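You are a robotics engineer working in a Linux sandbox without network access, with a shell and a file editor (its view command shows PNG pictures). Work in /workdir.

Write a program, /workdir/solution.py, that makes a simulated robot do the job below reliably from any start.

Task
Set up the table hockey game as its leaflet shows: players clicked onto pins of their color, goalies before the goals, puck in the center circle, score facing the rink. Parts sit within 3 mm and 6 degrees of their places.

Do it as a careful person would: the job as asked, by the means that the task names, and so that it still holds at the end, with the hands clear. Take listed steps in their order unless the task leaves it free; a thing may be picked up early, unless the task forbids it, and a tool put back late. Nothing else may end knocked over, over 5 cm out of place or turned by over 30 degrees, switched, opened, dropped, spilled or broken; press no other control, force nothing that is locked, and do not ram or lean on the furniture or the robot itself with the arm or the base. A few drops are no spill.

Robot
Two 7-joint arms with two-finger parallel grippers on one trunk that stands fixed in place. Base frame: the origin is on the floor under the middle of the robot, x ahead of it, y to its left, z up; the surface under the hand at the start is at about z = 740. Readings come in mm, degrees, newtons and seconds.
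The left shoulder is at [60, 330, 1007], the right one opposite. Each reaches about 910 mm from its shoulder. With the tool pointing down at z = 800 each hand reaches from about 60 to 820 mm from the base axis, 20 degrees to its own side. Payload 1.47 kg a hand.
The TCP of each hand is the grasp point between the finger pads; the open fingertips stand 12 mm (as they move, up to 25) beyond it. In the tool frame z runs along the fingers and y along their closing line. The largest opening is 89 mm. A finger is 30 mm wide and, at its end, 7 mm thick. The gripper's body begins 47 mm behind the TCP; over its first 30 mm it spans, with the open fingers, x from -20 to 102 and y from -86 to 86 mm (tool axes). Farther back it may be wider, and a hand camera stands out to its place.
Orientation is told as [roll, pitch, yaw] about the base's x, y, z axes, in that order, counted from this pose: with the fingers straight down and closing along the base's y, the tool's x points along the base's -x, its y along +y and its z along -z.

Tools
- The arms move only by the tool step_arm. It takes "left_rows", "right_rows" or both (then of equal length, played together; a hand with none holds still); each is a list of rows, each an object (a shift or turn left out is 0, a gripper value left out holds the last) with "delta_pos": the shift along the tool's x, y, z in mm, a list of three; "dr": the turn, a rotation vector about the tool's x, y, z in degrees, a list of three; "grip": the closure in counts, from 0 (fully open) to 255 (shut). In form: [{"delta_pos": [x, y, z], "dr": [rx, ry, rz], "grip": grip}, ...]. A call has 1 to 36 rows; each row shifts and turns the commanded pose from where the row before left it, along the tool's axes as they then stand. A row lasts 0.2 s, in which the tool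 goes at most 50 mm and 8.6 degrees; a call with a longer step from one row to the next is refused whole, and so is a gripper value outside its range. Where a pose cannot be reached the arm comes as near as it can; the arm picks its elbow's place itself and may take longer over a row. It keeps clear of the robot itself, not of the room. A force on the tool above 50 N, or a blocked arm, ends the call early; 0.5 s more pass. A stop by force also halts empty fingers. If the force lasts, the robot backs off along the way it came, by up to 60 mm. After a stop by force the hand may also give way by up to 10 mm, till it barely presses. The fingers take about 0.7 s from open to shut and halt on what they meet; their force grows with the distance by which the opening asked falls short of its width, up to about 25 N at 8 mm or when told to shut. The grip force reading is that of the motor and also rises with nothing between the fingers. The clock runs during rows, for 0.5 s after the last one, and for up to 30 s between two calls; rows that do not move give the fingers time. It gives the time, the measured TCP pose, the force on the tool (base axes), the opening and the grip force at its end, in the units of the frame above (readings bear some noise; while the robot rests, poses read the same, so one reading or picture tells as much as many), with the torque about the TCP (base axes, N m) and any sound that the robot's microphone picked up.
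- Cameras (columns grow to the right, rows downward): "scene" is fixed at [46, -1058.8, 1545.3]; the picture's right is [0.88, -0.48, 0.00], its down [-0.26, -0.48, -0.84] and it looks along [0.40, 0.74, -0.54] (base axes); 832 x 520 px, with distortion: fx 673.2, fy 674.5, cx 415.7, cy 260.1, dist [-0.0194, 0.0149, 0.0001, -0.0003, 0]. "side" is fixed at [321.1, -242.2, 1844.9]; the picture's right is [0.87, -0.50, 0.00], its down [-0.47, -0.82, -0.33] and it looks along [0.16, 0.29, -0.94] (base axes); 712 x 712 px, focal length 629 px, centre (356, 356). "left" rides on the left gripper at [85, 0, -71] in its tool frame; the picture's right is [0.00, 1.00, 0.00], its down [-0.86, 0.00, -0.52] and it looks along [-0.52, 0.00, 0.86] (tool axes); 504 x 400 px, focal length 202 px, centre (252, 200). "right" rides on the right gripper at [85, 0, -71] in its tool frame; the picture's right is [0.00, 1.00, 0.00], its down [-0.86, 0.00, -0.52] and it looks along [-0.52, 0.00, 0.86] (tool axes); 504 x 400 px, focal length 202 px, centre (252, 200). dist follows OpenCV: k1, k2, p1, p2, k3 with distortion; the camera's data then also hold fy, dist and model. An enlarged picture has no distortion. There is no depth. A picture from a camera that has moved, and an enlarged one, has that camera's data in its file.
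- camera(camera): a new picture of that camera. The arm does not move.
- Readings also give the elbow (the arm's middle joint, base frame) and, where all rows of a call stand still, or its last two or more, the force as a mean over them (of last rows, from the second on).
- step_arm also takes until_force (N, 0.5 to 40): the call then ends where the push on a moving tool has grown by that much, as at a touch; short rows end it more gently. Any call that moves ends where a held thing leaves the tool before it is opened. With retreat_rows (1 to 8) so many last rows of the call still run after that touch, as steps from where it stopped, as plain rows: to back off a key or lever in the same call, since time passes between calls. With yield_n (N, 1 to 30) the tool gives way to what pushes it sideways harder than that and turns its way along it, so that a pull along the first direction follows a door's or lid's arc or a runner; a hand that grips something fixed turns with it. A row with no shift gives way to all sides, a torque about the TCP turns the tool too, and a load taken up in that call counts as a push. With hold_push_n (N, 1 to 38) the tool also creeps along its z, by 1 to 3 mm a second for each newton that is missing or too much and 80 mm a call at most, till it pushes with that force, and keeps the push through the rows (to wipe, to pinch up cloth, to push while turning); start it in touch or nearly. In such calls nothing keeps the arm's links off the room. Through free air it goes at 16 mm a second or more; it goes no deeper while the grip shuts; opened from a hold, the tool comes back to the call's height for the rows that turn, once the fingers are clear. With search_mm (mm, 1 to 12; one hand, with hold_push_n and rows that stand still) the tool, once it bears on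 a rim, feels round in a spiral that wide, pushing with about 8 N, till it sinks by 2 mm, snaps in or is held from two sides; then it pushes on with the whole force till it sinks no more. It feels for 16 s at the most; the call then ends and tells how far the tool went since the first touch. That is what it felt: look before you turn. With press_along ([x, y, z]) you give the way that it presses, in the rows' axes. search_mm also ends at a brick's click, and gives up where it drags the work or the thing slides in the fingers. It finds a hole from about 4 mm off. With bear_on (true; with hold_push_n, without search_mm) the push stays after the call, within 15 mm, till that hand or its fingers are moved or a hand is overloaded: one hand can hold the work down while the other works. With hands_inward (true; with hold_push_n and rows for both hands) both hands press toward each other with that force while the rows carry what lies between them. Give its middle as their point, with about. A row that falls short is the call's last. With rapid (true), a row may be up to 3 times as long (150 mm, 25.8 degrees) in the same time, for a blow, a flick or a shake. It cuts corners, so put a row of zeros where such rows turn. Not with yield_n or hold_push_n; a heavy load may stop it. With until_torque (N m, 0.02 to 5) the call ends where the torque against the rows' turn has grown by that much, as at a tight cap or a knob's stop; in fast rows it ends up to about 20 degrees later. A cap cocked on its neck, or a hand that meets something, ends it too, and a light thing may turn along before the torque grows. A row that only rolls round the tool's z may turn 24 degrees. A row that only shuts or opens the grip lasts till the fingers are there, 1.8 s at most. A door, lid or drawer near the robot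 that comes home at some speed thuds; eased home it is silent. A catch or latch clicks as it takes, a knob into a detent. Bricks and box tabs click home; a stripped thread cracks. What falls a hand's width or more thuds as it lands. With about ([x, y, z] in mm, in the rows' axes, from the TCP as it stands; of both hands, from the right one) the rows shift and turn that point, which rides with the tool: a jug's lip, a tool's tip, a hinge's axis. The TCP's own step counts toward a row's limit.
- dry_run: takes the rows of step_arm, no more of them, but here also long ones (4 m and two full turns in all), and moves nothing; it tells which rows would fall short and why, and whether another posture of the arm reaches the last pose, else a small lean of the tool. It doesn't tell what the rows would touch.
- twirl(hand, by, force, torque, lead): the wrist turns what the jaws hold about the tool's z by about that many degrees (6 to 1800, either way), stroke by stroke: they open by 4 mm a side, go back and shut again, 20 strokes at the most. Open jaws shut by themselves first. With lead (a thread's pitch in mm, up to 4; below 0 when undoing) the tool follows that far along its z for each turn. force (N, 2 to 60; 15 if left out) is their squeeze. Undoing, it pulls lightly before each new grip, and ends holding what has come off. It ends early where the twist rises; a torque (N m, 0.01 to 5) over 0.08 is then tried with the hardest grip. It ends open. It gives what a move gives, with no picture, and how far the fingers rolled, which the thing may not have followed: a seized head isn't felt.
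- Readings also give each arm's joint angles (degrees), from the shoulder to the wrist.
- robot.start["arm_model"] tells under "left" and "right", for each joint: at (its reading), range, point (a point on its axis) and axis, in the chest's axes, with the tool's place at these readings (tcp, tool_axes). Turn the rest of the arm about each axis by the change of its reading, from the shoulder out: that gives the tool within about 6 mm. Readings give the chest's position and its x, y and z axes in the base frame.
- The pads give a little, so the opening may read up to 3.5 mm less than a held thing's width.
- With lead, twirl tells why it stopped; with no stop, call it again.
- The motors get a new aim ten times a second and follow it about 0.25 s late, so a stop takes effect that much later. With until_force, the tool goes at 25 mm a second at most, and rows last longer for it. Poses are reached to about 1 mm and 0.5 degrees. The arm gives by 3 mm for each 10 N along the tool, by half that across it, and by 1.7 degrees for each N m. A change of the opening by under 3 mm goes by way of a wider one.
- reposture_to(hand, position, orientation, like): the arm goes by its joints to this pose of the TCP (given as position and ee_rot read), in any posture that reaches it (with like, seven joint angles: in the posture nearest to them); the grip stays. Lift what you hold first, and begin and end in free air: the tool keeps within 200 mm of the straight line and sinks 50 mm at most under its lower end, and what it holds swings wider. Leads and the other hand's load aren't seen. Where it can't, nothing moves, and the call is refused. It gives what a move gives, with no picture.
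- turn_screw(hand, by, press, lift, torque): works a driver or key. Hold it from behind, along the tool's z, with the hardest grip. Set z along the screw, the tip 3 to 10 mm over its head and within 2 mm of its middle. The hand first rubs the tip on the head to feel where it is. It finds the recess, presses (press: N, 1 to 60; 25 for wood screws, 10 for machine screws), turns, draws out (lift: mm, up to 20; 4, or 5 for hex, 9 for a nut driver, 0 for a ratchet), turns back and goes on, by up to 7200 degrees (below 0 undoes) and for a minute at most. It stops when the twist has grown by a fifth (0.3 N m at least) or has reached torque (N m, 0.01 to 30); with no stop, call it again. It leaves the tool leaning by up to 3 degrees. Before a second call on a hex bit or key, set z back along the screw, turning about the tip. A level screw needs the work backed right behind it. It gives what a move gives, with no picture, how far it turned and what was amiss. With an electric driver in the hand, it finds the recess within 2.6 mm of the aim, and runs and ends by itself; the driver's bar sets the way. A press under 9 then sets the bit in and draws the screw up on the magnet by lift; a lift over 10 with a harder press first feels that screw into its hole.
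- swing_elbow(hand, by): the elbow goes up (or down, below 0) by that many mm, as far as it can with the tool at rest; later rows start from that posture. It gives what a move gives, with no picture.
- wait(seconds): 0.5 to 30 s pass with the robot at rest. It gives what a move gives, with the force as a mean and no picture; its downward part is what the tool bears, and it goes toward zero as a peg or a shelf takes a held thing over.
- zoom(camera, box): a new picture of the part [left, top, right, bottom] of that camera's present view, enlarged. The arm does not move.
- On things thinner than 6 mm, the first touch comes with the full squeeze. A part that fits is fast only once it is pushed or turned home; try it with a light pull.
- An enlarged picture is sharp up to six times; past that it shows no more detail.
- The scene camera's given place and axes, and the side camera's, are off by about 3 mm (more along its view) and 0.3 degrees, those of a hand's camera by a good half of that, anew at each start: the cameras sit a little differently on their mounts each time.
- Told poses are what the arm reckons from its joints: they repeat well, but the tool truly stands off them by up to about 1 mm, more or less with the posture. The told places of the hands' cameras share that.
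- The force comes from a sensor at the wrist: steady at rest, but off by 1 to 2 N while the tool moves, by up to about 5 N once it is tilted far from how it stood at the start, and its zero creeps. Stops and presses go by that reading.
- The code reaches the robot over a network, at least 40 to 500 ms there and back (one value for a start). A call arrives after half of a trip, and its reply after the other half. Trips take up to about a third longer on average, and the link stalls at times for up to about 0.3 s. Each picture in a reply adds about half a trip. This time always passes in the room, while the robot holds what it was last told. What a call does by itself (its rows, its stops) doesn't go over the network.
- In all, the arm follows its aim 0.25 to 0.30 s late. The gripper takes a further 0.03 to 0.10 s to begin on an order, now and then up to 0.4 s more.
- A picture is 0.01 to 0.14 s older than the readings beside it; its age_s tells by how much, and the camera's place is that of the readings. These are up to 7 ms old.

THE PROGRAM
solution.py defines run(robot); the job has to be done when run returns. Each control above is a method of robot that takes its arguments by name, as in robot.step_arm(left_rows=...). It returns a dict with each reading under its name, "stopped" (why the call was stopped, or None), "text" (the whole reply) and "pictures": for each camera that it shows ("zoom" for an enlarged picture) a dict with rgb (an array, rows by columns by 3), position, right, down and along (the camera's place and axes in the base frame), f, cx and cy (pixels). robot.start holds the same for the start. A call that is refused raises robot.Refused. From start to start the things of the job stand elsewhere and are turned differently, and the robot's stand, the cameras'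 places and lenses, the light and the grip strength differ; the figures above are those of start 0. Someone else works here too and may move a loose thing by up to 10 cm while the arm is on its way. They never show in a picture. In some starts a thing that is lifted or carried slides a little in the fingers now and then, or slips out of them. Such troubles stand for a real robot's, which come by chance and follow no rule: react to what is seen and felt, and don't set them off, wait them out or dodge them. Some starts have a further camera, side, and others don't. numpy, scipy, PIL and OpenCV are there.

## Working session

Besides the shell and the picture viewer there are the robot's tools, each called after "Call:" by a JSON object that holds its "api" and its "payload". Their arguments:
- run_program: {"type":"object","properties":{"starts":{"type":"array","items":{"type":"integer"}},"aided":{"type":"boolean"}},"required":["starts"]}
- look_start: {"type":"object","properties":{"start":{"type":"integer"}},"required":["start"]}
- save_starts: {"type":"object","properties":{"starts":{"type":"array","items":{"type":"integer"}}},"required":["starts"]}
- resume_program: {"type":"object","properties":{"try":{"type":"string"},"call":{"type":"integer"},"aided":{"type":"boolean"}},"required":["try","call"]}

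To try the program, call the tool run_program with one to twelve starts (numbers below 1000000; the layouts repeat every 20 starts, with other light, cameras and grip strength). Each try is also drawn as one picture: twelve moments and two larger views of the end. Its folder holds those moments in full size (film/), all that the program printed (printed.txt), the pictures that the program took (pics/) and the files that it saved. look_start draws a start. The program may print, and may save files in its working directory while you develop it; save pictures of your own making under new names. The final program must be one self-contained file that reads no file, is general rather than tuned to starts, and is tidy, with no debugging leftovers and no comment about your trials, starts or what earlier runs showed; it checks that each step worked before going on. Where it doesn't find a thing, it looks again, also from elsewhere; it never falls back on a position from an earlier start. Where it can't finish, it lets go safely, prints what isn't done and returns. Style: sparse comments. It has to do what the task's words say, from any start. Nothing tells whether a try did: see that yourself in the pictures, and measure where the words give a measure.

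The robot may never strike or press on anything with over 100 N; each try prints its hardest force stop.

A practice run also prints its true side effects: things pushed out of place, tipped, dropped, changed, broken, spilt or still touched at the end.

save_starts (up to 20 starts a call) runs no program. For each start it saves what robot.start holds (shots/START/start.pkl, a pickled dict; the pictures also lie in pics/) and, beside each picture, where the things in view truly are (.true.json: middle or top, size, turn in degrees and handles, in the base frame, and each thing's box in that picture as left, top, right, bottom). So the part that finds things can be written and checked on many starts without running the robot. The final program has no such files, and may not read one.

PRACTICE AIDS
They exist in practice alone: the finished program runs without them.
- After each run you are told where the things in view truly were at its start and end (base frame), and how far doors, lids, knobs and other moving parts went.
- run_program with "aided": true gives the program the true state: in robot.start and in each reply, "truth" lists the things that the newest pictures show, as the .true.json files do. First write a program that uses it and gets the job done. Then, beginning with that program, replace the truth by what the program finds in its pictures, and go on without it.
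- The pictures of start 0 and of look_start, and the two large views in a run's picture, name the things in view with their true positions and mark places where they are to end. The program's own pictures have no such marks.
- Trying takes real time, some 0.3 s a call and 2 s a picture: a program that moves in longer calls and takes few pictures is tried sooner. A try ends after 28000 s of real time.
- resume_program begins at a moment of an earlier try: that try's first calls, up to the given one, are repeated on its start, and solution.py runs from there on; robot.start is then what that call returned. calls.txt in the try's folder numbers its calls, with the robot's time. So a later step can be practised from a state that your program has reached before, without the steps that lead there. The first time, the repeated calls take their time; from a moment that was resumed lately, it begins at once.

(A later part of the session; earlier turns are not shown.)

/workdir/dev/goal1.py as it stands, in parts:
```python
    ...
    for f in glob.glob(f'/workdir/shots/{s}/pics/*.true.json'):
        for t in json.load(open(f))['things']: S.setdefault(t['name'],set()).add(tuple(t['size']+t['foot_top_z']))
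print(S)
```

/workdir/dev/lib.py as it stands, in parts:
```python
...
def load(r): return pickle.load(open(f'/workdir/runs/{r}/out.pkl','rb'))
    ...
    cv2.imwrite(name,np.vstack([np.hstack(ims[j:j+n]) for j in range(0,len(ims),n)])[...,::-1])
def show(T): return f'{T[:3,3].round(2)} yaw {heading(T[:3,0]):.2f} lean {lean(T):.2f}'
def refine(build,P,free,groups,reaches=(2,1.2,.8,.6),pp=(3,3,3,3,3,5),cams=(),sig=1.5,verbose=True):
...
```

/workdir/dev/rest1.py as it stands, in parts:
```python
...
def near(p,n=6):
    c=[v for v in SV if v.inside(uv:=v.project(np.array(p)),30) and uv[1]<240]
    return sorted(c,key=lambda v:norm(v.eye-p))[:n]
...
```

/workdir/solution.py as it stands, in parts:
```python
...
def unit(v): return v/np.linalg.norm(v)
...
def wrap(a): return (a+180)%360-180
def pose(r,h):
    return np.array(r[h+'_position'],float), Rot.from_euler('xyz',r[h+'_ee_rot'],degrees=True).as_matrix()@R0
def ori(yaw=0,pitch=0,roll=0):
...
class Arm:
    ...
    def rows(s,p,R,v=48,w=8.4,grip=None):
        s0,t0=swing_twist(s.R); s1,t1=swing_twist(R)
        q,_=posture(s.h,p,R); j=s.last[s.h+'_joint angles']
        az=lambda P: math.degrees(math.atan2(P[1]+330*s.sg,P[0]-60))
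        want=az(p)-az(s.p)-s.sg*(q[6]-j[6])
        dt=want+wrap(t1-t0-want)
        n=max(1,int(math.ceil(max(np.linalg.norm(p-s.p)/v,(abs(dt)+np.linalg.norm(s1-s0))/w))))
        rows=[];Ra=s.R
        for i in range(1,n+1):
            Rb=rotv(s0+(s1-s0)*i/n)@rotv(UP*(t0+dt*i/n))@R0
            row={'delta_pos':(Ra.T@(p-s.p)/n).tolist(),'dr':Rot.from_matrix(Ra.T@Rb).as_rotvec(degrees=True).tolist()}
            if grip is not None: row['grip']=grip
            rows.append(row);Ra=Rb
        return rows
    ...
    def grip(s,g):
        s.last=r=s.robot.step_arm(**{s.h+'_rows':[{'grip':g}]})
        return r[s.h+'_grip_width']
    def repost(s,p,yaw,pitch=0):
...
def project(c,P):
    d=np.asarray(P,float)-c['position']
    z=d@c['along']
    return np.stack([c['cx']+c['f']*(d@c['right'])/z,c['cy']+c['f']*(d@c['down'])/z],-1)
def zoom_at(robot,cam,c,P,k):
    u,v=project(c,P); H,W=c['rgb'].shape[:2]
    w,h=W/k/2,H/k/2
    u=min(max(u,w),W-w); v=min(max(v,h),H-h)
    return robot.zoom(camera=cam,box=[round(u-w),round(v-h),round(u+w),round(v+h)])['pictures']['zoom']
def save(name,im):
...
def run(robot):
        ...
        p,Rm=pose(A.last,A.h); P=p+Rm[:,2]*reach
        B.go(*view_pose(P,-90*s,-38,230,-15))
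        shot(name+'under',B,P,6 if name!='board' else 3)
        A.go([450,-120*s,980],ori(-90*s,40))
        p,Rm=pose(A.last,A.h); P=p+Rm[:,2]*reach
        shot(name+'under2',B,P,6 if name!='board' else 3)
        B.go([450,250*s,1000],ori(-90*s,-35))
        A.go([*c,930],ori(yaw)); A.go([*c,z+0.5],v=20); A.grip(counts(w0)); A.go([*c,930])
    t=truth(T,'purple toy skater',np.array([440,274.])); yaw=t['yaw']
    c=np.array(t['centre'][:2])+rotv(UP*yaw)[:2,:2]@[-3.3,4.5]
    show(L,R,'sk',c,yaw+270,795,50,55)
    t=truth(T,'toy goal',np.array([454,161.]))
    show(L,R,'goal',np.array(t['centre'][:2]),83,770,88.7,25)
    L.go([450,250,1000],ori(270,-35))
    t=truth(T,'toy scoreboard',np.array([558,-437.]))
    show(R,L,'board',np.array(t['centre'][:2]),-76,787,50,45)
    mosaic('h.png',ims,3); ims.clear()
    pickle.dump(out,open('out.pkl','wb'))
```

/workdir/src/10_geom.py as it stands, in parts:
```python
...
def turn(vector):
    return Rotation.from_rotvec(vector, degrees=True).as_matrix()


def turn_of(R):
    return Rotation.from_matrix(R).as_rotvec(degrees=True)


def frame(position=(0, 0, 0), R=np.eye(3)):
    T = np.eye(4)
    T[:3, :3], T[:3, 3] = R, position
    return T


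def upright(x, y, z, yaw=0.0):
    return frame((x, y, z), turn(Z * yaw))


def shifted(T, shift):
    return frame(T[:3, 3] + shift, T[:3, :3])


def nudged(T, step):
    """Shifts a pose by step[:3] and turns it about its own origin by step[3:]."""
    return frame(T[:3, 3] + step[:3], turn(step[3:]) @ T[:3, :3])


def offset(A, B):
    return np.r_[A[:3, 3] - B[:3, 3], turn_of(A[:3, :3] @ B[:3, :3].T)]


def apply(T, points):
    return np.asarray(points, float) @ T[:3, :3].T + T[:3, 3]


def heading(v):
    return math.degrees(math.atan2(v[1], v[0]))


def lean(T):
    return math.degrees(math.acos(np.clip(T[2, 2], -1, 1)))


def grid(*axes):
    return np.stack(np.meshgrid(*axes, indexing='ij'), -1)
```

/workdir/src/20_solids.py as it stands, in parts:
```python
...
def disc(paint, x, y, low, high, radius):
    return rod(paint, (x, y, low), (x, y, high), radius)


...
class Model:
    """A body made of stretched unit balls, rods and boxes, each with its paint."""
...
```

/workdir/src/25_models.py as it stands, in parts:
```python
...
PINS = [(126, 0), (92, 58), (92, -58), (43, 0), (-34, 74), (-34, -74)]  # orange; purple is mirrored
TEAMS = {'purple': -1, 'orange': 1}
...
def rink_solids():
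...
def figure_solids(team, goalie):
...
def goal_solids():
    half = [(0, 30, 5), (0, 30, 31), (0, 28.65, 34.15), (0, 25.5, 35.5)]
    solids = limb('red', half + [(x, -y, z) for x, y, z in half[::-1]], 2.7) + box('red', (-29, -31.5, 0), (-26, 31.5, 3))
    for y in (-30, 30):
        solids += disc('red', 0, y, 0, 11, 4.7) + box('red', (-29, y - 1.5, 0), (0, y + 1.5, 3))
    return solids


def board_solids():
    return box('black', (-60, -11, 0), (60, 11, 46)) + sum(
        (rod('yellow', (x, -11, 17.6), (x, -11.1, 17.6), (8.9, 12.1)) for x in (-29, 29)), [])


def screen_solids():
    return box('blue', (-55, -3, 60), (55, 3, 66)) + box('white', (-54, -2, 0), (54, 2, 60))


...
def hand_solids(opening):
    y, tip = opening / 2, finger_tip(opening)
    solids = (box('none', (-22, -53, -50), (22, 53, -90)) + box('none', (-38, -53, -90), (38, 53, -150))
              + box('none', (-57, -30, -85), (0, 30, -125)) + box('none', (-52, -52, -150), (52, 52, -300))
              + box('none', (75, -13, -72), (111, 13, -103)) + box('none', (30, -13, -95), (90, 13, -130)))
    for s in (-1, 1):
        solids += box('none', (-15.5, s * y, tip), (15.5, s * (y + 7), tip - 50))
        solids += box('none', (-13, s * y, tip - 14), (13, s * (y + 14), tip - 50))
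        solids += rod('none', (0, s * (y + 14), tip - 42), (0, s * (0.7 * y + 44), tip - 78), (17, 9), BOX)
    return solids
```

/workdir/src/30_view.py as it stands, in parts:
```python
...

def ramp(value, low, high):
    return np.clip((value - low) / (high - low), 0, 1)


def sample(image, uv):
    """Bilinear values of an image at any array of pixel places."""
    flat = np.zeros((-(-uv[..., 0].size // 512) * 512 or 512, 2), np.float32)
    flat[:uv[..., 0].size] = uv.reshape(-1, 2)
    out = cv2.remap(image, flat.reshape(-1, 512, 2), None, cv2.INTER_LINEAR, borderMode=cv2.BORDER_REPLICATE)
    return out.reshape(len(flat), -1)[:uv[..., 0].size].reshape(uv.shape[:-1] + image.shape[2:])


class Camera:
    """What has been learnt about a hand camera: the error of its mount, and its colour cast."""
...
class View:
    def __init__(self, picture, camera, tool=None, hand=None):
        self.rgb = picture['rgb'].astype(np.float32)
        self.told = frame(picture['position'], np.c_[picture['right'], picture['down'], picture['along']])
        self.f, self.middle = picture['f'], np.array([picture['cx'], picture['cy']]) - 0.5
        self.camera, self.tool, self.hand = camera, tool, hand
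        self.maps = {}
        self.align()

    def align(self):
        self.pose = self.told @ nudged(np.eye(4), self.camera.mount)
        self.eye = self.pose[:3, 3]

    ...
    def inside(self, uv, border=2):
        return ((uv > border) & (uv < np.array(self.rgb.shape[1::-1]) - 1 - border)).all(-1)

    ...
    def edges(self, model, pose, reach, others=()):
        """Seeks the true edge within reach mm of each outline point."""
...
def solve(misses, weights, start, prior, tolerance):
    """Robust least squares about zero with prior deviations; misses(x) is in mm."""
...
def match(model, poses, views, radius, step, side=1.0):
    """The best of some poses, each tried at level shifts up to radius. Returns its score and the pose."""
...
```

View /workdir/my/t.png

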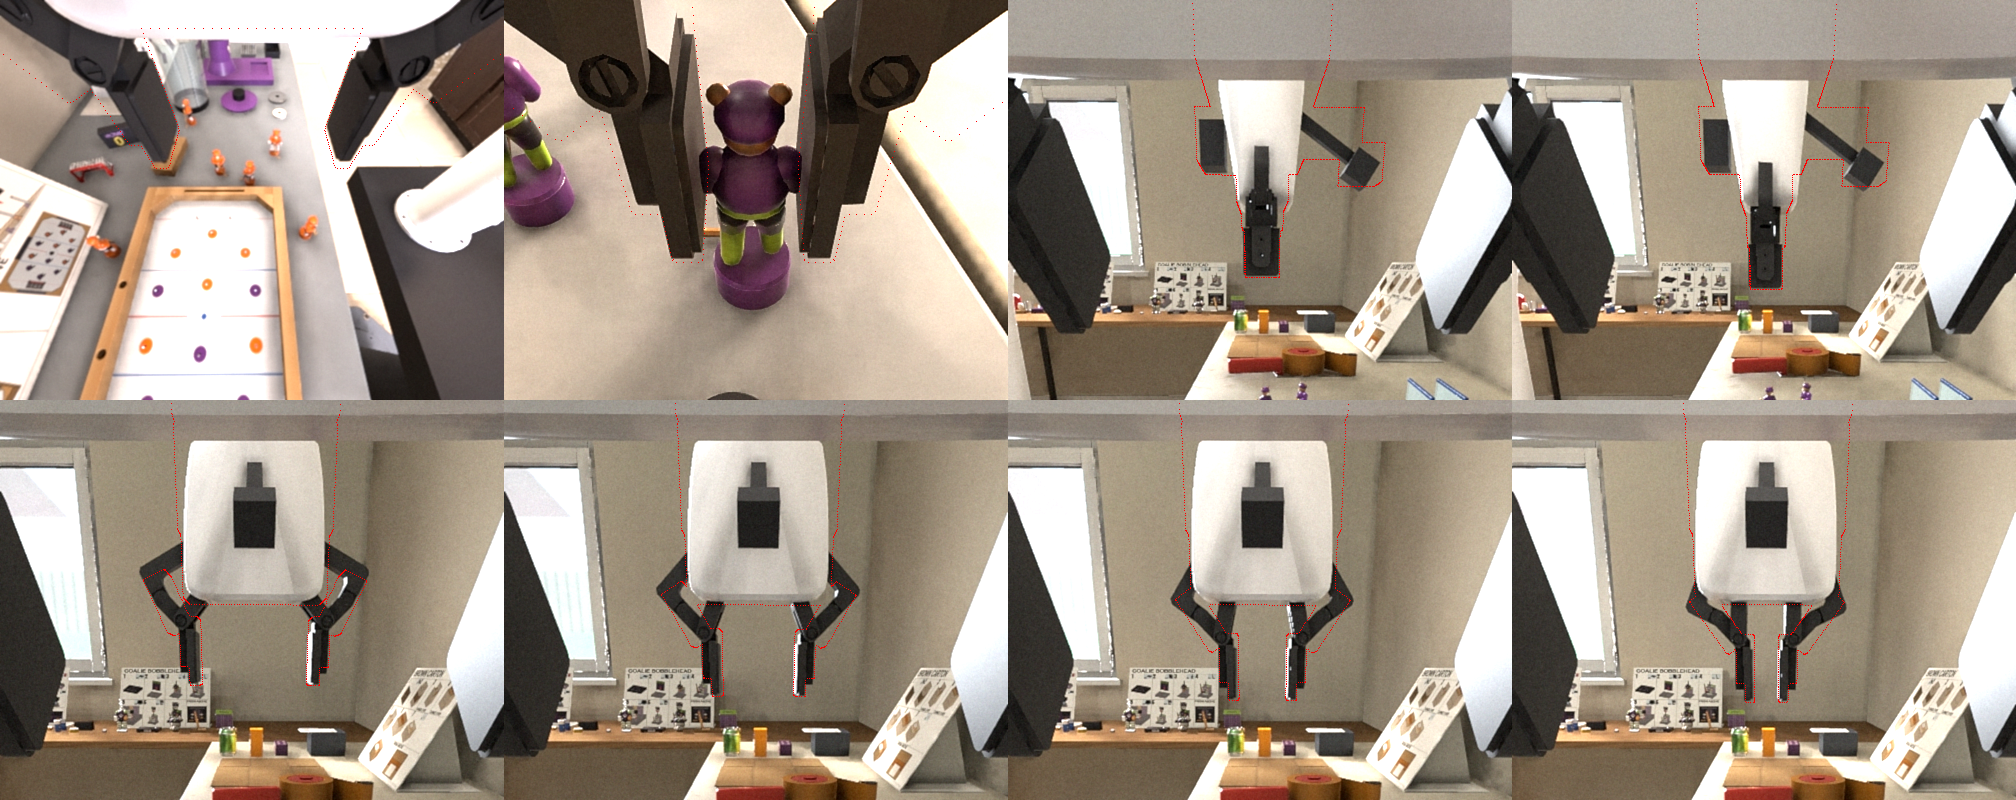

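```bash
cd /workdir/src; python3 - <<'E'
s=open('25_models.py').read()
s=s.replace("""        solids += box('none', (-13, s * y, tip - 14), (13, s * (y + 14), tip - 50))
        solids += rod('none', (0, s * (y + 14), tip - 42), (0, s * (0.7 * y + 44), tip - 78), (17, 9), BOX)
""","""        solids += box('none', (-11, s * y, tip - 10), (11, s * (y + 14), tip - 50))
        solids += rod('none', (0, s * (y + 12), tip - 44), (0, s * (0.7 * y + 45), tip - 77), (17, 9), BOX)
        solids += box('none', (-12, s * 40, tip - 72), (12, s * (0.7 * y + 53), tip - 95))
""")
open('25_models.py','w').write(s)
E
cat > 40_arm.py <<'E'
# ---------------------------------------------------------------- arms

DOWN = np.diag([-1.0, 1.0, -1.0])
LENS = frame((85, 0, -71), np.c_[(0, 1, 0), (-0.8564, 0, -0.5163), (-0.5163, 0, 0.8564)])
SIDES = {'left': 1, 'right': -1}


def tool_pose(position, yaw, pitch=0.0):
    return frame(position, turn(Z * yaw) @ turn(Y * pitch) @ DOWN)


def swing_and_twist(T):
    axis = np.cross(Z, -T[:3, 2])
    swing = unit(axis) * math.degrees(math.atan2(norm(axis), -T[2, 2]))
    return swing, heading((turn(-swing) @ T[:3, :3] @ DOWN)[:, 0])


def cross(a, b):
    return np.array([a[1] * b[2] - a[2] * b[1], a[2] * b[0] - a[0] * b[2], a[0] * b[1] - a[1] * b[0]])


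class Arm:
    def __init__(self, robot, side):
        self.robot, self.side, self.sign = robot, side, SIDES[side]
        self.shoulder = np.array([60, 330 * self.sign, 1007.0])
        self.camera = Camera()
        self.read(robot.start)
        self.aim = self.pose

    def read(self, reply):
        def value(name):
            return reply[f'{self.side}_{name}']
        self.pose = frame(value('position'), Rotation.from_euler('xyz', value('ee_rot'), degrees=True).as_matrix() @ DOWN)
        self.joints, self.opening = np.array(value('joint angles')), value('grip_width')
        self.force = np.array(value('contact_force'))
        return reply

    def posture(self, T):
        """The joint angles with the elbow straight up, and the wrist's distance from the shoulder."""
        upper, fore = 297.67, 351.16
        z = T[:3, 2]
        flange = T[:3, 3] - self.shoulder - 246.8 * z
        out = flange * (1, 1, 0)
        out = unit(out - z * (out @ z))
        for _ in range(6):
            wrist = flange - 76 * out
            span, azimuth = math.hypot(*wrist), math.atan2(wrist[1], wrist[0])
            bend = math.acos(max(-1, min(1, (span ** 2 - upper ** 2 - fore ** 2) / (2 * upper * fore))))
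            j2 = (math.atan2(math.hypot(*wrist[:2]), wrist[2]) - 0.1773
                  - math.atan2(fore * math.sin(bend), upper + fore * math.cos(bend)))
            j4 = bend + 0.3998
            level = np.array([math.cos(azimuth), math.sin(azimuth), 0])
            forearm, across = level * math.sin(j2 + j4) + Z * math.cos(j2 + j4), cross(Z, level)
            hinge = unit(cross(forearm, z))
            hinge *= math.copysign(1, hinge @ across)
            out = unit(out + cross(z, hinge))
        j5 = math.atan2(cross(across, hinge) @ forearm, across @ hinge)
        j6 = math.atan2(cross(forearm, z) @ hinge, forearm @ z)
        j7 = math.atan2(cross(out, T[:3, 0]) @ z, out @ T[:3, 0])
        s = -self.sign
        return np.degrees([s * azimuth, j2, 0, j4, s * j5, j6, s * j7]), span

    def slack(self, T):
        """How far inside the arm's reach a pose lies; below 0 it is outside."""
        joints, span = self.posture(T)
        return min(640 - span, span - 155, 3 * (163 - abs(joints[6])), 3 * (55 - abs(joints[4])))

    def bearing(self, T):
        return heading(T[:3, 3] - self.shoulder)

    def between(self, A, B, shares):
        """Poses on the straight way from A to B, turning the way round that the last joint allows."""
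        (swing_a, twist_a), (swing_b, twist_b) = swing_and_twist(A), swing_and_twist(B)
        roll = self.bearing(B) - self.bearing(A) + self.sign * (self.posture(B)[0][6] - self.posture(A)[0][6])
        roll += wrap(twist_b - twist_a - roll)
        return [frame(A[:3, 3] + s * (B - A)[:3, 3], turn(swing_a + s * (swing_b - swing_a))
                      @ turn(Z * (twist_a + s * roll)) @ DOWN) for s in shares]

    def rows(self, poses, speed):
        rows, last = [], self.aim
        for pose in poses:
            probe = [last] + self.between(last, pose, np.arange(1, 9) / 8)
            need = 8 * max(max(norm(d[:3]) / speed, norm(d[3:]) / 42) for d in map(offset, probe, probe[1:]))
            count = math.ceil(need * 5 * 1.3 + 0.01)
            t = np.arange(1, count + 1) / count
            for T in self.between(last, pose, 0.4 * t + 0.6 * t * t * (3 - 2 * t)):
                step = inv(last) @ T
                rows.append({'delta_pos': step[:3, 3].tolist(), 'dr': turn_of(step[:3, :3]).tolist()})
                last = T
        return rows

    def play(self, rows, **options):
        return self.read(self.robot.step_arm(**{f'{self.side}_rows': rows}, **options))

    def move(self, *poses, speed=240, opening=None, **options):
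        """Goes through the poses; tells whether the last was reached."""
        rows = self.rows(poses, speed)
        if opening is not None:
            rows[0]['grip'] = self.counts(opening)
        for i in range(0, len(rows), 36):
            self.reply = self.play(rows[i:i + 36], **options)
            if self.reply['stopped'] or 'commanded pose is now' in self.reply['text']:
                self.aim = self.pose
                return False
        self.aim = poses[-1]
        return True

    @staticmethod
    def counts(opening):
        return int(np.interp(opening, [0, 8, 18.9, 36.7, 54.1, 72.1, 88.7], [255, 230, 200, 150, 100, 50, 0]))

    def grip(self, opening):
        self.reply = self.play([{'grip': self.counts(opening)}])
        return self.opening

    def repose(self, T):
        angles = Rotation.from_matrix(T[:3, :3] @ DOWN).as_euler('xyz', degrees=True)
        self.read(self.robot.reposture_to(hand=self.side, position=T[:3, 3].tolist(), orientation=angles.tolist(),
                                          like=self.posture(T)[0].tolist()))
        self.aim = T if norm(offset(T, self.pose)) < 4 else self.pose

    def look(self, point=None, zoom=1.0):
        """A picture, enlarged about a point in the room."""
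        size = np.array([504, 400])
        middle = size / 2
        if point is not None:
            local = apply(inv(self.pose @ LENS), point)
            middle = np.clip(middle + 201.5 * local[:2] / max(local[2], 1), size / 2 / zoom, size - size / 2 / zoom)
        corners = np.round(np.r_[middle - size / 2 / zoom, middle + size / 2 / zoom]).astype(int)
        reply = self.read(self.robot.zoom(camera=self.side, box=corners.tolist()))
        return View(reply['pictures']['zoom'], self.camera, self.pose, Model(hand_solids(self.opening), 50))


E
cat > ../dev/build.py <<'E'
import glob,sys
src=''.join(open(f).read() for f in sorted(glob.glob('/workdir/src/[0-9]*.py')))
for f in sys.argv[1:]: src+='\n\n'+open(f).read()
open('/workdir/solution.py','w').write(src.rstrip()+'\n')
compile(src,'s','exec'); print(src.count('\n'),'lines')
E
cat > ../dev/exp1.py <<'E'
import pickle,time
np.set_printoptions(precision=2,suppress=True,linewidth=200)
def show(T): return f'{T[:3,3].round(2)} yaw {heading(T[:3,0]):.2f} lean {lean(T):.2f}'
LOG={}
def keep(name,v,**kw): LOG[name]=dict(rgb=v.rgb.astype('u1'),position=v.told[:3,3],right=v.told[:3,0],down=v.told[:3,1],along=v.told[:3,2],f=v.f,cx=v.middle[0]+.5,cy=v.middle[1]+.5,tool=v.tool,mount=v.camera.mount.copy(),tint=v.camera.tint.copy(),**kw)
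RINK=Model(rink_solids(),2.5)
def calibrate(T,V,cams):
    x=np.zeros(6+6*len(cams))
    def setx(x):
        for i,c in enumerate(cams): c.mount=x[6+6*i:12+6*i]
        for v in V: v.align()
    for reach in (7,4,2,1.2,1):
        setx(x); seen=[(v,e) for v in V if (e:=v.edges(RINK,nudged(T,x[:6]),reach))]
        def misses(x):
            setx(x); A=nudged(T,x[:6])
            return np.concatenate([((v.project(apply(A,p)) - uv) * n).sum(1) for v, (p, uv, n, _) in seen])
        w=np.concatenate([e[3] for _,e in seen])
        x=solve(misses,w*.2,x,np.r_[9,9,1,.01,.01,2,np.tile([1.5,1.5,4,.2,.2,.2],len(cams))],.6*reach); r=misses(x)
    print('rink',show(nudged(T,x[:6])),x[6:].round(2),'rms',np.sqrt(np.average(np.minimum(r*r,1),weights=w)).round(3))
    return nudged(T,x[:6])
def park(A): return tool_pose((210,590*A.sign,1080),-120*A.sign)
def run(robot):
    try: go(robot)
    finally: pickle.dump(LOG,open('out.pkl','wb'))
def go(robot):
    L,R=Arm(robot,'left'),Arm(robot,'right')
    things=robot.start['truth']
    L.repose(park(L)); R.repose(tool_pose((420,-250,1020),-90))
    v=R.look(); ticks=grid(np.arange(300,700,4.),np.arange(-300,200,4.),[756.])[:,:,0]; sc=0
    for x,y in PINS:
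        for c,sg in TEAMS.items():
            uv=v.project(ticks+(y,-sg*x,0)); sc=sc+sample(v.map(c),uv)*v.inside(uv)
    p=ticks.reshape(-1,3)[ndimage.gaussian_filter(sc,1).argmax()]; rink=upright(p[0],p[1],740,-90); print(p)
    V=[]
    for A in (R,L):
        s=A.sign
        for x,y,z,yaw in ((-30,90,1000,90),(-40,70,880,90),(-20,40,860,180),(-40,60,880,260)):
            A.move(tool_pose((p[0]+x,p[1]+s*y,z),s*yaw)); V.append(A.look(A.pose[:3,3]*(1,1,0)+Z*756+A.pose[:3,0]*30,1.4)); keep(f'cal{len(V)}',V[-1])
            print(A.side,offset(A.pose,A.aim),A.joints)
        A.move(shifted(A.aim,Z*150),park(A))
    rink=calibrate(rink,V,[L.camera,R.camera])
    def truth(name,r,near):
        T=[t for t in r.get('truth',[]) if name in t['name']]
        return min(T,key=lambda t:norm(np.array(t['centre'][:2])-near[:2])) if T else None
    def job(A,name,k,model,off,z0,G,target,opening,width,prior,depth,err=(0,0,0),mode='plain'):
        t=sorted([t for t in things if name in t['name']],key=lambda t:norm(np.array(t['centre'])-A.shoulder))[k]
        P=upright(*t['centre'][:2],z0,t['yaw'])@frame(-np.array(off,float)); Q=rink@target
        opts=[(P@frame(R=turn(Z*a))@G0,Q@frame(R=turn(Z*b))@G0,a,b,G0) for G0 in (G,G@frame(R=turn(Z*180))) for a in ((0,180) if 'screen' in name else (0,45,90,135) if 'post' in name or 'puck' in name else (0,)) for b in ((0,90,180) if 'post' in name or 'puck' in name else (0,))]
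        _,_,a,b,G=max(opts,key=lambda o:min(A.slack(o[0]),A.slack(o[1]),60)+(5 if o[4][0,0]>0 else 0))
        P=P@frame(R=turn(Z*a)); Q=Q@frame(R=turn(Z*b)); tag=f'{name}{k}'
        print('====',tag,'t',robot_t(A),'truth',show(P),'slack',A.slack(P@G),A.slack(Q@G))
        hover=shifted(P@G,Z*100); top=lambda T:shifted(T,Z*max(0,960-T[2,3]))
        A.move(top(A.aim),top(hover),hover,opening=opening)
        v=A.look(apply(P,(0,0,G[2,3]*.6)),2.6)
        s,P=match(model,[P@frame(R=turn(Z*y)) for y in (-5,0,5)],[v],4,1); P,q=fit(model,P,[v],(3,3,.3,0,0,5)); keep(tag+' pick',v,P=P,w=A.opening)
        print(' seen',show(P),round(s,2),round(q,2))
        A.move(P@G,speed=120); print(' down',offset(A.pose,A.aim)); w=A.grip(0); print(' width',w,A.force)
        H=inv(A.pose)@P
        A.move(shifted(A.aim,Z*60),speed=120)
        def inhand(tag2,H):
            v=A.look(apply(A.pose@H,(0,0,G[2,3]*.4)),2.2)
            T,q=fit(model,v.tool@H,[v],prior,pivot=v.tool); keep(tag+tag2,v,P=T,w=A.opening)
            print(' inhand',tag2,offset(inv(v.tool)@T,H),round(q,2),A.opening)
            return inv(v.tool)@T,v
        H,v=inhand(' lift',H)
        A.move(top(A.aim),top(Q@inv(H)),shifted(Q,Z*(depth+8))@inv(H),speed=200)
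        H,v=inhand(' hover',H)
        K,q=fit(RINK,rink,[v],(1.5,1.5,.7,0,0,.15),(2,1.2,.8),others=[(model,v.tool@H)],pivot=frame(Q[:3,3])); Q2=K@inv(rink)@Q
        print(' rink',offset(Q2,Q),round(q,2)); Q2=shifted(Q2,err)
        A.move(shifted(Q2,Z*(depth+3))@inv(H),speed=60); print(' above',offset(A.pose,A.aim))
        def rep(s): print(' ',s,'left',offset(A.pose@H,Q2),'F',A.force,'w',A.opening,'|',A.reply['stopped'],[l for l in A.reply['text'].split('\n') if any(k in l for k in('sound','click','hear','search','went','felt'))])
        if mode=='plain':
            for f in ((3,) if 'puck' in name else (5,10,15)):
                A.move(shifted(Q2,-Z*8)@inv(H),speed=15,until_force=f); rep(f'until{f}')
        else:
            A.move(shifted(Q2,-Z*8)@inv(H),speed=15,until_force=4); rep('until4')
            A.reply=A.play([{}]*4,hold_push_n=20,search_mm=4); A.aim=A.pose; rep('search'); print(A.reply['text'][:600])
        H,v=inhand(' in',H)
        A.grip(width+9); A.move(shifted(A.pose,Z*90),speed=120)
        v=A.look(apply(Q,(0,0,G[2,3]*.6)),2.2); T,q=fit(model,Q,[v],(3,3,3,1,1,5)); keep(tag+' end',v,P=T,w=A.opening)
        t=truth(name,robot.camera(camera=A.side),Q[:3,3])
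        print(' end',offset(T,Q),round(q,2),'truth',t and (t['centre'],t['yaw'],t['tilt'],t['foot_top_z']),'want',apply(Q,off))
    robot_t=lambda A:A.reply['t']
    g=lambda x,z,yaw:tool_pose((x,0,z),yaw)
    goal=Model(goal_solids(),1); sk=Model(figure_solids('purple',0),1); go_=Model(figure_solids('purple',1),1)
    fp=(2,1,2,3,4,8); flat=(2,.3,2,.3,3,.5)
    job(L,'toy goal',0,goal,(-12,0,0),740,g(-8,32,0),upright(-155,0,16),85,66,flat,8)
    job(L,'purple toy goalie',0,go_,(3.3,-4.3,0),740,g(0,58,90),upright(-126,0,16),46,26,fp,8)
    job(L,'purple toy skater',0,sk,(3.3,-4.3,0),740,g(0,50,90),upright(-92,58,16),44,24,fp,8)
    job(L,'purple toy skater',1,sk,(3.3,-4.3,0),740,g(0,50,90),upright(-92,-58,16),44,24,fp,8,err=(1.5,0,0))
    job(L,'purple toy skater',2,sk,(3.3,-4.3,0),740,g(0,50,90),upright(34,-74,16),44,24,fp,8,err=(2.2,2,0),mode='search')
    job(L,'puck',0,Model(disc('black',0,0,0,10,11),1),(0,0,0),740,g(0,27,90),upright(0,0,16),40,22,(2,1,2,.3,1,0),0)
    job(L,'screen',0,Model(screen_solids(),1),(0,0,0),745,g(0,68,0),upright(-201,0,28,90),24,6,flat,12)
    L.move(shifted(L.aim,Z*100),park(L))
    post=Model(disc('steel',0,0,0,100,5),1)
    job(R,'post',0,post,(0,0,0),745,g(0,92,0),upright(-40,116,22),28,10,(2,.3,2,.3,3,0),18)
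    job(R,'post',1,post,(0,0,0),745,g(0,92,0),upright(40,116,22),28,10,(2,.3,2,.3,3,0),18)
    job(R,'toy scoreboard',0,Model(board_solids(),1),(0,0,0),740,g(0,44,0),upright(0,116,108),42,22,flat,16)
    R.move(shifted(R.aim,Z*50),park(R))
E
cd ..; python3 dev/build.py dev/exp1.py
```

```text
684 lines
```

Call:
{"api": "run_program", "payload": {"starts": [1], "aided": true}}

```text
start 1: the program crashed; ended at 6 s after 3 calls; force stops 0; side effects: none; picture: runs/012_start1/film.png
truly, at the start (base frame, mm): toy goal middle [454.0, 161.0, 759.0], turned -97.0 degrees; end screen middle [608.0, 241.0, 778.0], turned -85.0 degrees; scoreboard post middle [646.0, -468.0, 795.0], turned -123.0 degrees; toy goal middle [320.0, -517.0, 759.0], turned -119.0 degrees; end screen middle [558.0, 237.0, 778.0], turned -85.0 degrees; scoreboard post middle [677.0, -422.0, 795.0], turned -123.0 degrees; toy scoreboard middle [558.0, -437.0, 763.0], turned -76.0 degrees; toy puck middle [491.0, 256.0, 745.0], turned 79.0 degrees; purple toy goalie middle [298.0, 31.0, 772.0], turned 154.0 degrees; purple toy skater middle [440.0, 274.0, 772.0], turned -108.0 degrees; purple toy skater middle [690.0, 186.0, 772.0], turned -177.0 degrees; purple toy skater middle [389.0, 216.0, 772.0], turned -89.0 degrees; purple toy skater middle [340.0, 264.0, 772.0], turned 26.0 degrees; purple toy skater middle [324.0, 133.0, 772.0], turned -151.0 degrees; orange toy goalie middle [364.0, -406.0, 772.0], turned -94.0 degrees; orange toy skater middle [455.0, -388.0, 772.0], turned 70.0 degrees
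truly, at the end (base frame, mm): toy goal middle [454.0, 161.0, 759.0], turned -97.0 degrees; end screen middle [608.0, 241.0, 778.0], turned -85.0 degrees; scoreboard post middle [646.0, -468.0, 795.0], turned -123.0 degrees; toy goal middle [320.0, -517.0, 759.0], turned -119.0 degrees; end screen middle [558.0, 237.0, 778.0], turned -85.0 degrees; scoreboard post middle [677.0, -422.0, 795.0], turned -123.0 degrees; toy scoreboard middle [558.0, -437.0, 763.0], turned -76.0 degrees; toy puck middle [491.0, 256.0, 745.0], turned 79.0 degrees; purple toy goalie middle [298.0, 31.0, 772.0], turned 154.0 degrees; purple toy skater middle [440.0, 274.0, 772.0], turned -108.0 degrees; purple toy skater middle [690.0, 186.0, 772.0], turned -177.0 degrees; purple toy skater middle [389.0, 216.0, 772.0], turned -89.0 degrees; purple toy skater middle [340.0, 264.0, 772.0], turned 26.0 degrees; purple toy skater middle [324.0, 133.0, 772.0], turned -151.0 degrees; orange toy goalie middle [364.0, -406.0, 772.0], turned -94.0 degrees; orange toy skater middle [455.0, -388.0, 772.0], turned 70.0 degrees
Traceback (most recent call last):
  File "solution.py", line 608, in run
    try: go(robot)
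         ~~^^^^^^^
  File "solution.py", line 614, in go
    v=R.look(); ticks=grid(np.arange(300,700,4.),np.arange(-300,200,4.),[756.])[:,:,0]; sc=0
  File "solution.py", line 580, in look
    reply = self.read(self.robot.zoom(camera=self.side, box=corners.tolist()))
  File "solution.py", line 483, in read
    self.pose = frame(value('position'), Rotation.from_euler('xyz', value('ee_rot'), degrees=True).as_matrix() @ DOWN)
                      ~~~~~^^^^^^^^^^^^
  File "solution.py", line 482, in value
    return reply[f'{self.side}_{name}']
           ~~~~~^^^^^^^^^^^^^^^^^^^^^^^
KeyError: 'right_position'
```

```bash
cd /workdir; python3 - <<'E'
s=open('src/40_arm.py').read()
s=s.replace("""        reply = self.read(self.robot.zoom(camera=self.side, box=corners.tolist()))
        return View(reply['pictures']['zoom'], self.camera, self.pose, Model(hand_solids(self.opening), 50))
""","""        picture = self.robot.zoom(camera=self.side, box=corners.tolist())['pictures']['zoom']
        return View(picture, self.camera, Model(hand_solids(self.opening), 50))
""")
s=s.replace("""LENS = frame((85, 0, -71), np.c_[(0, 1, 0), (-0.8564, 0, -0.5163), (-0.5163, 0, 0.8564)])
""","")
open('src/40_arm.py','w').write(s)
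s=open('src/30_view.py').read()
s=s.replace("""def __init__(self, picture, camera, tool=None, hand=None):""","""def __init__(self, picture, camera, hand=None):""")
s=s.replace("self.camera, self.tool, self.hand = camera, tool, hand","self.camera, self.hand, self.tool = camera, hand, self.told @ inv(LENS)")
s=s.replace("""

def ramp(""","""LENS = frame((85, 0, -71), np.c_[(0, 1, 0), (-0.8564, 0, -0.5163), (-0.5163, 0, 0.8564)])


def ramp(""")
open('src/30_view.py','w').write(s)
E
python3 - <<'E'
exec(open('/workdir/dev/lib.py').read())
np.set_printoptions(precision=4)
A=[]
for s in range(20):
    d=pickle.load(open(f'/workdir/shots/{s}/start.pkl','rb'))
    for h in SIDES:
        class r: start=d
        a=Arm(r,h); v=View(d['pictures'][h],a.camera); A.append(inv(a.pose)@v.told)
A=np.array(A);print(A.mean(0),A.std(0)); print(d['pictures'][h])if 0 else print(d['pictures'][h]['position'],d['pictures'][h]['along'])
E
sed -i 's/print(A.side,offset(A.pose,A.aim),A.joints)/print(A.side,offset(A.pose,A.aim),offset(V[-1].tool,A.pose),A.joints)/' dev/exp1.py; python3 dev/build.py dev/exp1.py
```

```text
[[ -0.0001  -0.8558  -0.5173  85.0053]
 [  1.      -0.0001   0.       0.0609]
 [ -0.0001  -0.5173   0.8558 -71.3646]
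 [  0.       0.       0.       1.    ]] [[0.001  0.0007 0.0011 0.3736]
 [0.     0.0011 0.0011 0.3445]
 [0.0012 0.0011 0.0007 0.169 ]
 [0.     0.     0.     0.    ]]
[ 511.  -280.2 1064.3] [ 0.517  -0.0012 -0.856 ]
684 lines
```

```bash
cd /workdir; sed -i 's/LENS = frame((85, 0, -71), np.c_\[(0, 1, 0), (-0.8564, 0, -0.5163), (-0.5163, 0, 0.8564)\])/LENS = frame((85, 0, -71.35), np.c_[(0, 1, 0), (-0.8558, 0, -0.5173), (-0.5173, 0, 0.8558)])/' src/30_view.py; grep -n LENS src/*.py; python3 dev/build.py dev/exp1.py
```

```text
src/30_view.py:7:LENS = frame((85, 0, -71.35), np.c_[(0, 1, 0), (-0.8558, 0, -0.5173), (-0.5173, 0, 0.8558)])
src/30_view.py:35:        self.camera, self.hand, self.tool = camera, hand, self.told @ inv(LENS)
src/40_arm.py:126:            local = apply(inv(self.pose @ LENS), point)
684 lines
```

Call:
{"api": "run_program", "payload": {"starts": [1], "aided": true}}

```text
start 1: the program ran to its end; ended at 313 s after 191 calls; force stops 0; side effects: none; picture: runs/013_start1/film.png
truly, at the start (base frame, mm): toy goal middle [454.0, 161.0, 759.0], turned -97.0 degrees; end screen middle [608.0, 241.0, 778.0], turned -85.0 degrees; scoreboard post middle [646.0, -468.0, 795.0], turned -123.0 degrees; toy goal middle [320.0, -517.0, 759.0], turned -119.0 degrees; end screen middle [558.0, 237.0, 778.0], turned -85.0 degrees; scoreboard post middle [677.0, -422.0, 795.0], turned -123.0 degrees; toy scoreboard middle [558.0, -437.0, 763.0], turned -76.0 degrees; toy puck middle [491.0, 256.0, 745.0], turned 79.0 degrees; purple toy goalie middle [298.0, 31.0, 772.0], turned 154.0 degrees; purple toy skater middle [440.0, 274.0, 772.0], turned -108.0 degrees; purple toy skater middle [690.0, 186.0, 772.0], turned -177.0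 degrees; purple toy skater middle [389.0, 216.0, 772.0], turned -89.0 degrees; purple toy skater middle [340.0, 264.0, 772.0], turned 26.0 degrees; purple toy skater middle [324.0, 133.0, 772.0], turned -151.0 degrees; orange toy goalie middle [364.0, -406.0, 772.0], turned -94.0 degrees; orange toy skater middle [455.0, -388.0, 772.0], turned 70.0 degrees
truly, at the end (base frame, mm): toy goal middle [454.0, 161.0, 759.0], turned -97.0 degrees; end screen middle [608.0, 241.0, 778.0], turned -85.0 degrees; scoreboard post middle [586.0, -80.0, 810.0], turned -85.0 degrees; toy goal middle [320.0, -517.0, 759.0], turned -119.0 degrees; end screen middle [470.0, 82.0, 799.0], turned 0.0 degrees; scoreboard post middle [587.0, -160.0, 810.0], turned -86.0 degrees; toy scoreboard middle [586.0, -120.0, 867.0], turned -90.0 degrees; toy puck middle [473.0, -120.0, 761.0], turned -137.0 degrees; purple toy goalie middle [468.0, 56.0, 788.0], turned -61.0 degrees; purple toy skater middle [440.0, 274.0, 772.0], turned -108.0 degrees; purple toy skater middle [690.0, 186.0, 772.0], turned -177.0 degrees; purple toy skater middle [392.0, -156.0, 788.0], turned -91.0 degrees; purple toy skater middle [524.0, -30.0, 788.0], turned -91.0 degrees; purple toy skater middle [408.0, -30.0, 790.0], turned -90.0 degrees; orange toy goalie middle [364.0, -406.0, 772.0], turned -94.0 degrees; orange toy skater middle [455.0, -388.0, 772.0], turned 70.0 degrees
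46 0.78 0.13 0.28 2.97 0.  ] 0.81 10.1
 inhand  hover [-0.42  0.4   1.33  0.04 -0.37  0.  ] 0.84 10.1
 rink [-0.13  0.1  -0.02 -0.   -0.   -0.04] 0.43
 above [-1.24  1.76  1.34 -0.   -0.02  0.25]
  until5 left [-0.2   1.99 -3.76 -0.1  -0.02  0.25] F [-0.8 -0.2  3.6] w 10.1 | None []
  until10 left [-0.2   1.99 -3.76 -0.1  -0.02  0.25] F [-0.7 -0.3  3.6] w 10.1 | None []
  until15 left [-0.2   1.99 -3.76 -0.1  -0.02  0.25] F [-0.7 -0.2  3.6] w 10.1 | None []
 inhand  in [-0.09  0.    1.6   0.1  -0.93 -0.  ] 0.67 10.1
 end [ 0.62  0.76 -0.34  0.82 -0.3  -0.01] 0.64 truth ([586.0, -80.0, 810.0], -85.0, 0, [760.0, 860.0]) want [586.61 -79.54 762.43]
==== post1 t 261.8 truth [ 677. -422.  745.] yaw -123.00 lean 0.00 slack 86.82154403274922 153.16535086113544
 seen [ 677.37 -421.01  745.  ] yaw -128.00 lean 0.00 0.62 0.59
 down [-0.67  1.81  1.    0.08 -0.06 -0.  ]
 width 10.1 [ 0.5 -0.3 -0.1]
 inhand  lift [-0.74  1.41  1.32  0.08  0.08  0.  ] 0.64 10.1
 inhand  hover [-0.07  0.19  0.41  0.33  0.28  0.  ] 0.88 10.1
 rink [-0.21  0.24 -0.07 -0.   -0.    0.01] 0.51
 above [-0.41  1.47  1.61 -0.16 -0.2  -0.1 ]
  until5 left [-0.54  1.1  -4.09 -0.16 -0.1  -0.1 ] F [-0.9 -0.4  3.5] w 10.1 | None []
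  until10 left [-0.28  1.1  -4.09 -0.16 -0.2  -0.1 ] F [-0.6 -0.3  3.5] w 10.1 | None []
  until15 left [-0.18  1.1  -4.09 -0.16 -0.2  -0.1 ] F [-0.6 -0.3  3.4] w 10.1 | None []
 inhand  in [ 0.8  -0.06  0.05  0.12  0.56 -0.  ] 0.66 10.1
 end [0.39 0.4  2.46 1.6  0.09 0.01] 0.72 truth ([586.0, -160.0, 810.0], -86.0, 0, [760.0, 860.0]) want [ 586.74 -159.54  762.43]
==== toy scoreboard0 t 284.9 truth [ 558. -437.  740.] yaw -76.00 lean 0.00 slack 165.0 131.35081890463368
 seen [ 558.46 -436.34  739.9 ] yaw -75.55 lean 0.00 0.23 0.26
 down [-0.36  1.74  1.    0.1   0.03  0.15]
 width 22.1 [ 0.1 -0.3  0.2]
 inhand  lift [-0.34  0.44 -0.26  0.01 -0.2  -0.1 ] 0.71 22.1
 inhand  hover [ 0.44 -0.    1.57  0.02  1.06  0.1 ] 0.79 22.1
 rink [-0.03  0.42 -0.4  -0.   -0.    0.02] 0.34
 above [-0.76  1.73  1.22  0.23 -0.03 -0.07]
  until5 left [-0.48  2.37 -4.78 -0.07 -0.23 -0.07] F [ 0.  -0.5  2.7] w 22.1 | None []
  until10 left [-0.48  2.37 -4.88 -0.07 -0.23 -0.07] F [-0.1 -0.5  2.7] w 22.1 | None []
  until15 left [-0.48  2.37 -4.88 -0.07 -0.23 -0.07] F [-0.2 -0.5  2.6] w 22.1 | None []
 inhand  in [ 0.13 -0.03  0.2   0.03  0.17 -0.08] 0.76 22.1
 end [ 0.83  0.75 -4.19 -0.8  -0.92  0.03] 0.61 truth ([586.0, -120.0, 867.0], -90.0, 0, [844.0, 890.0]) want [ 586.67 -119.54  848.43]
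```

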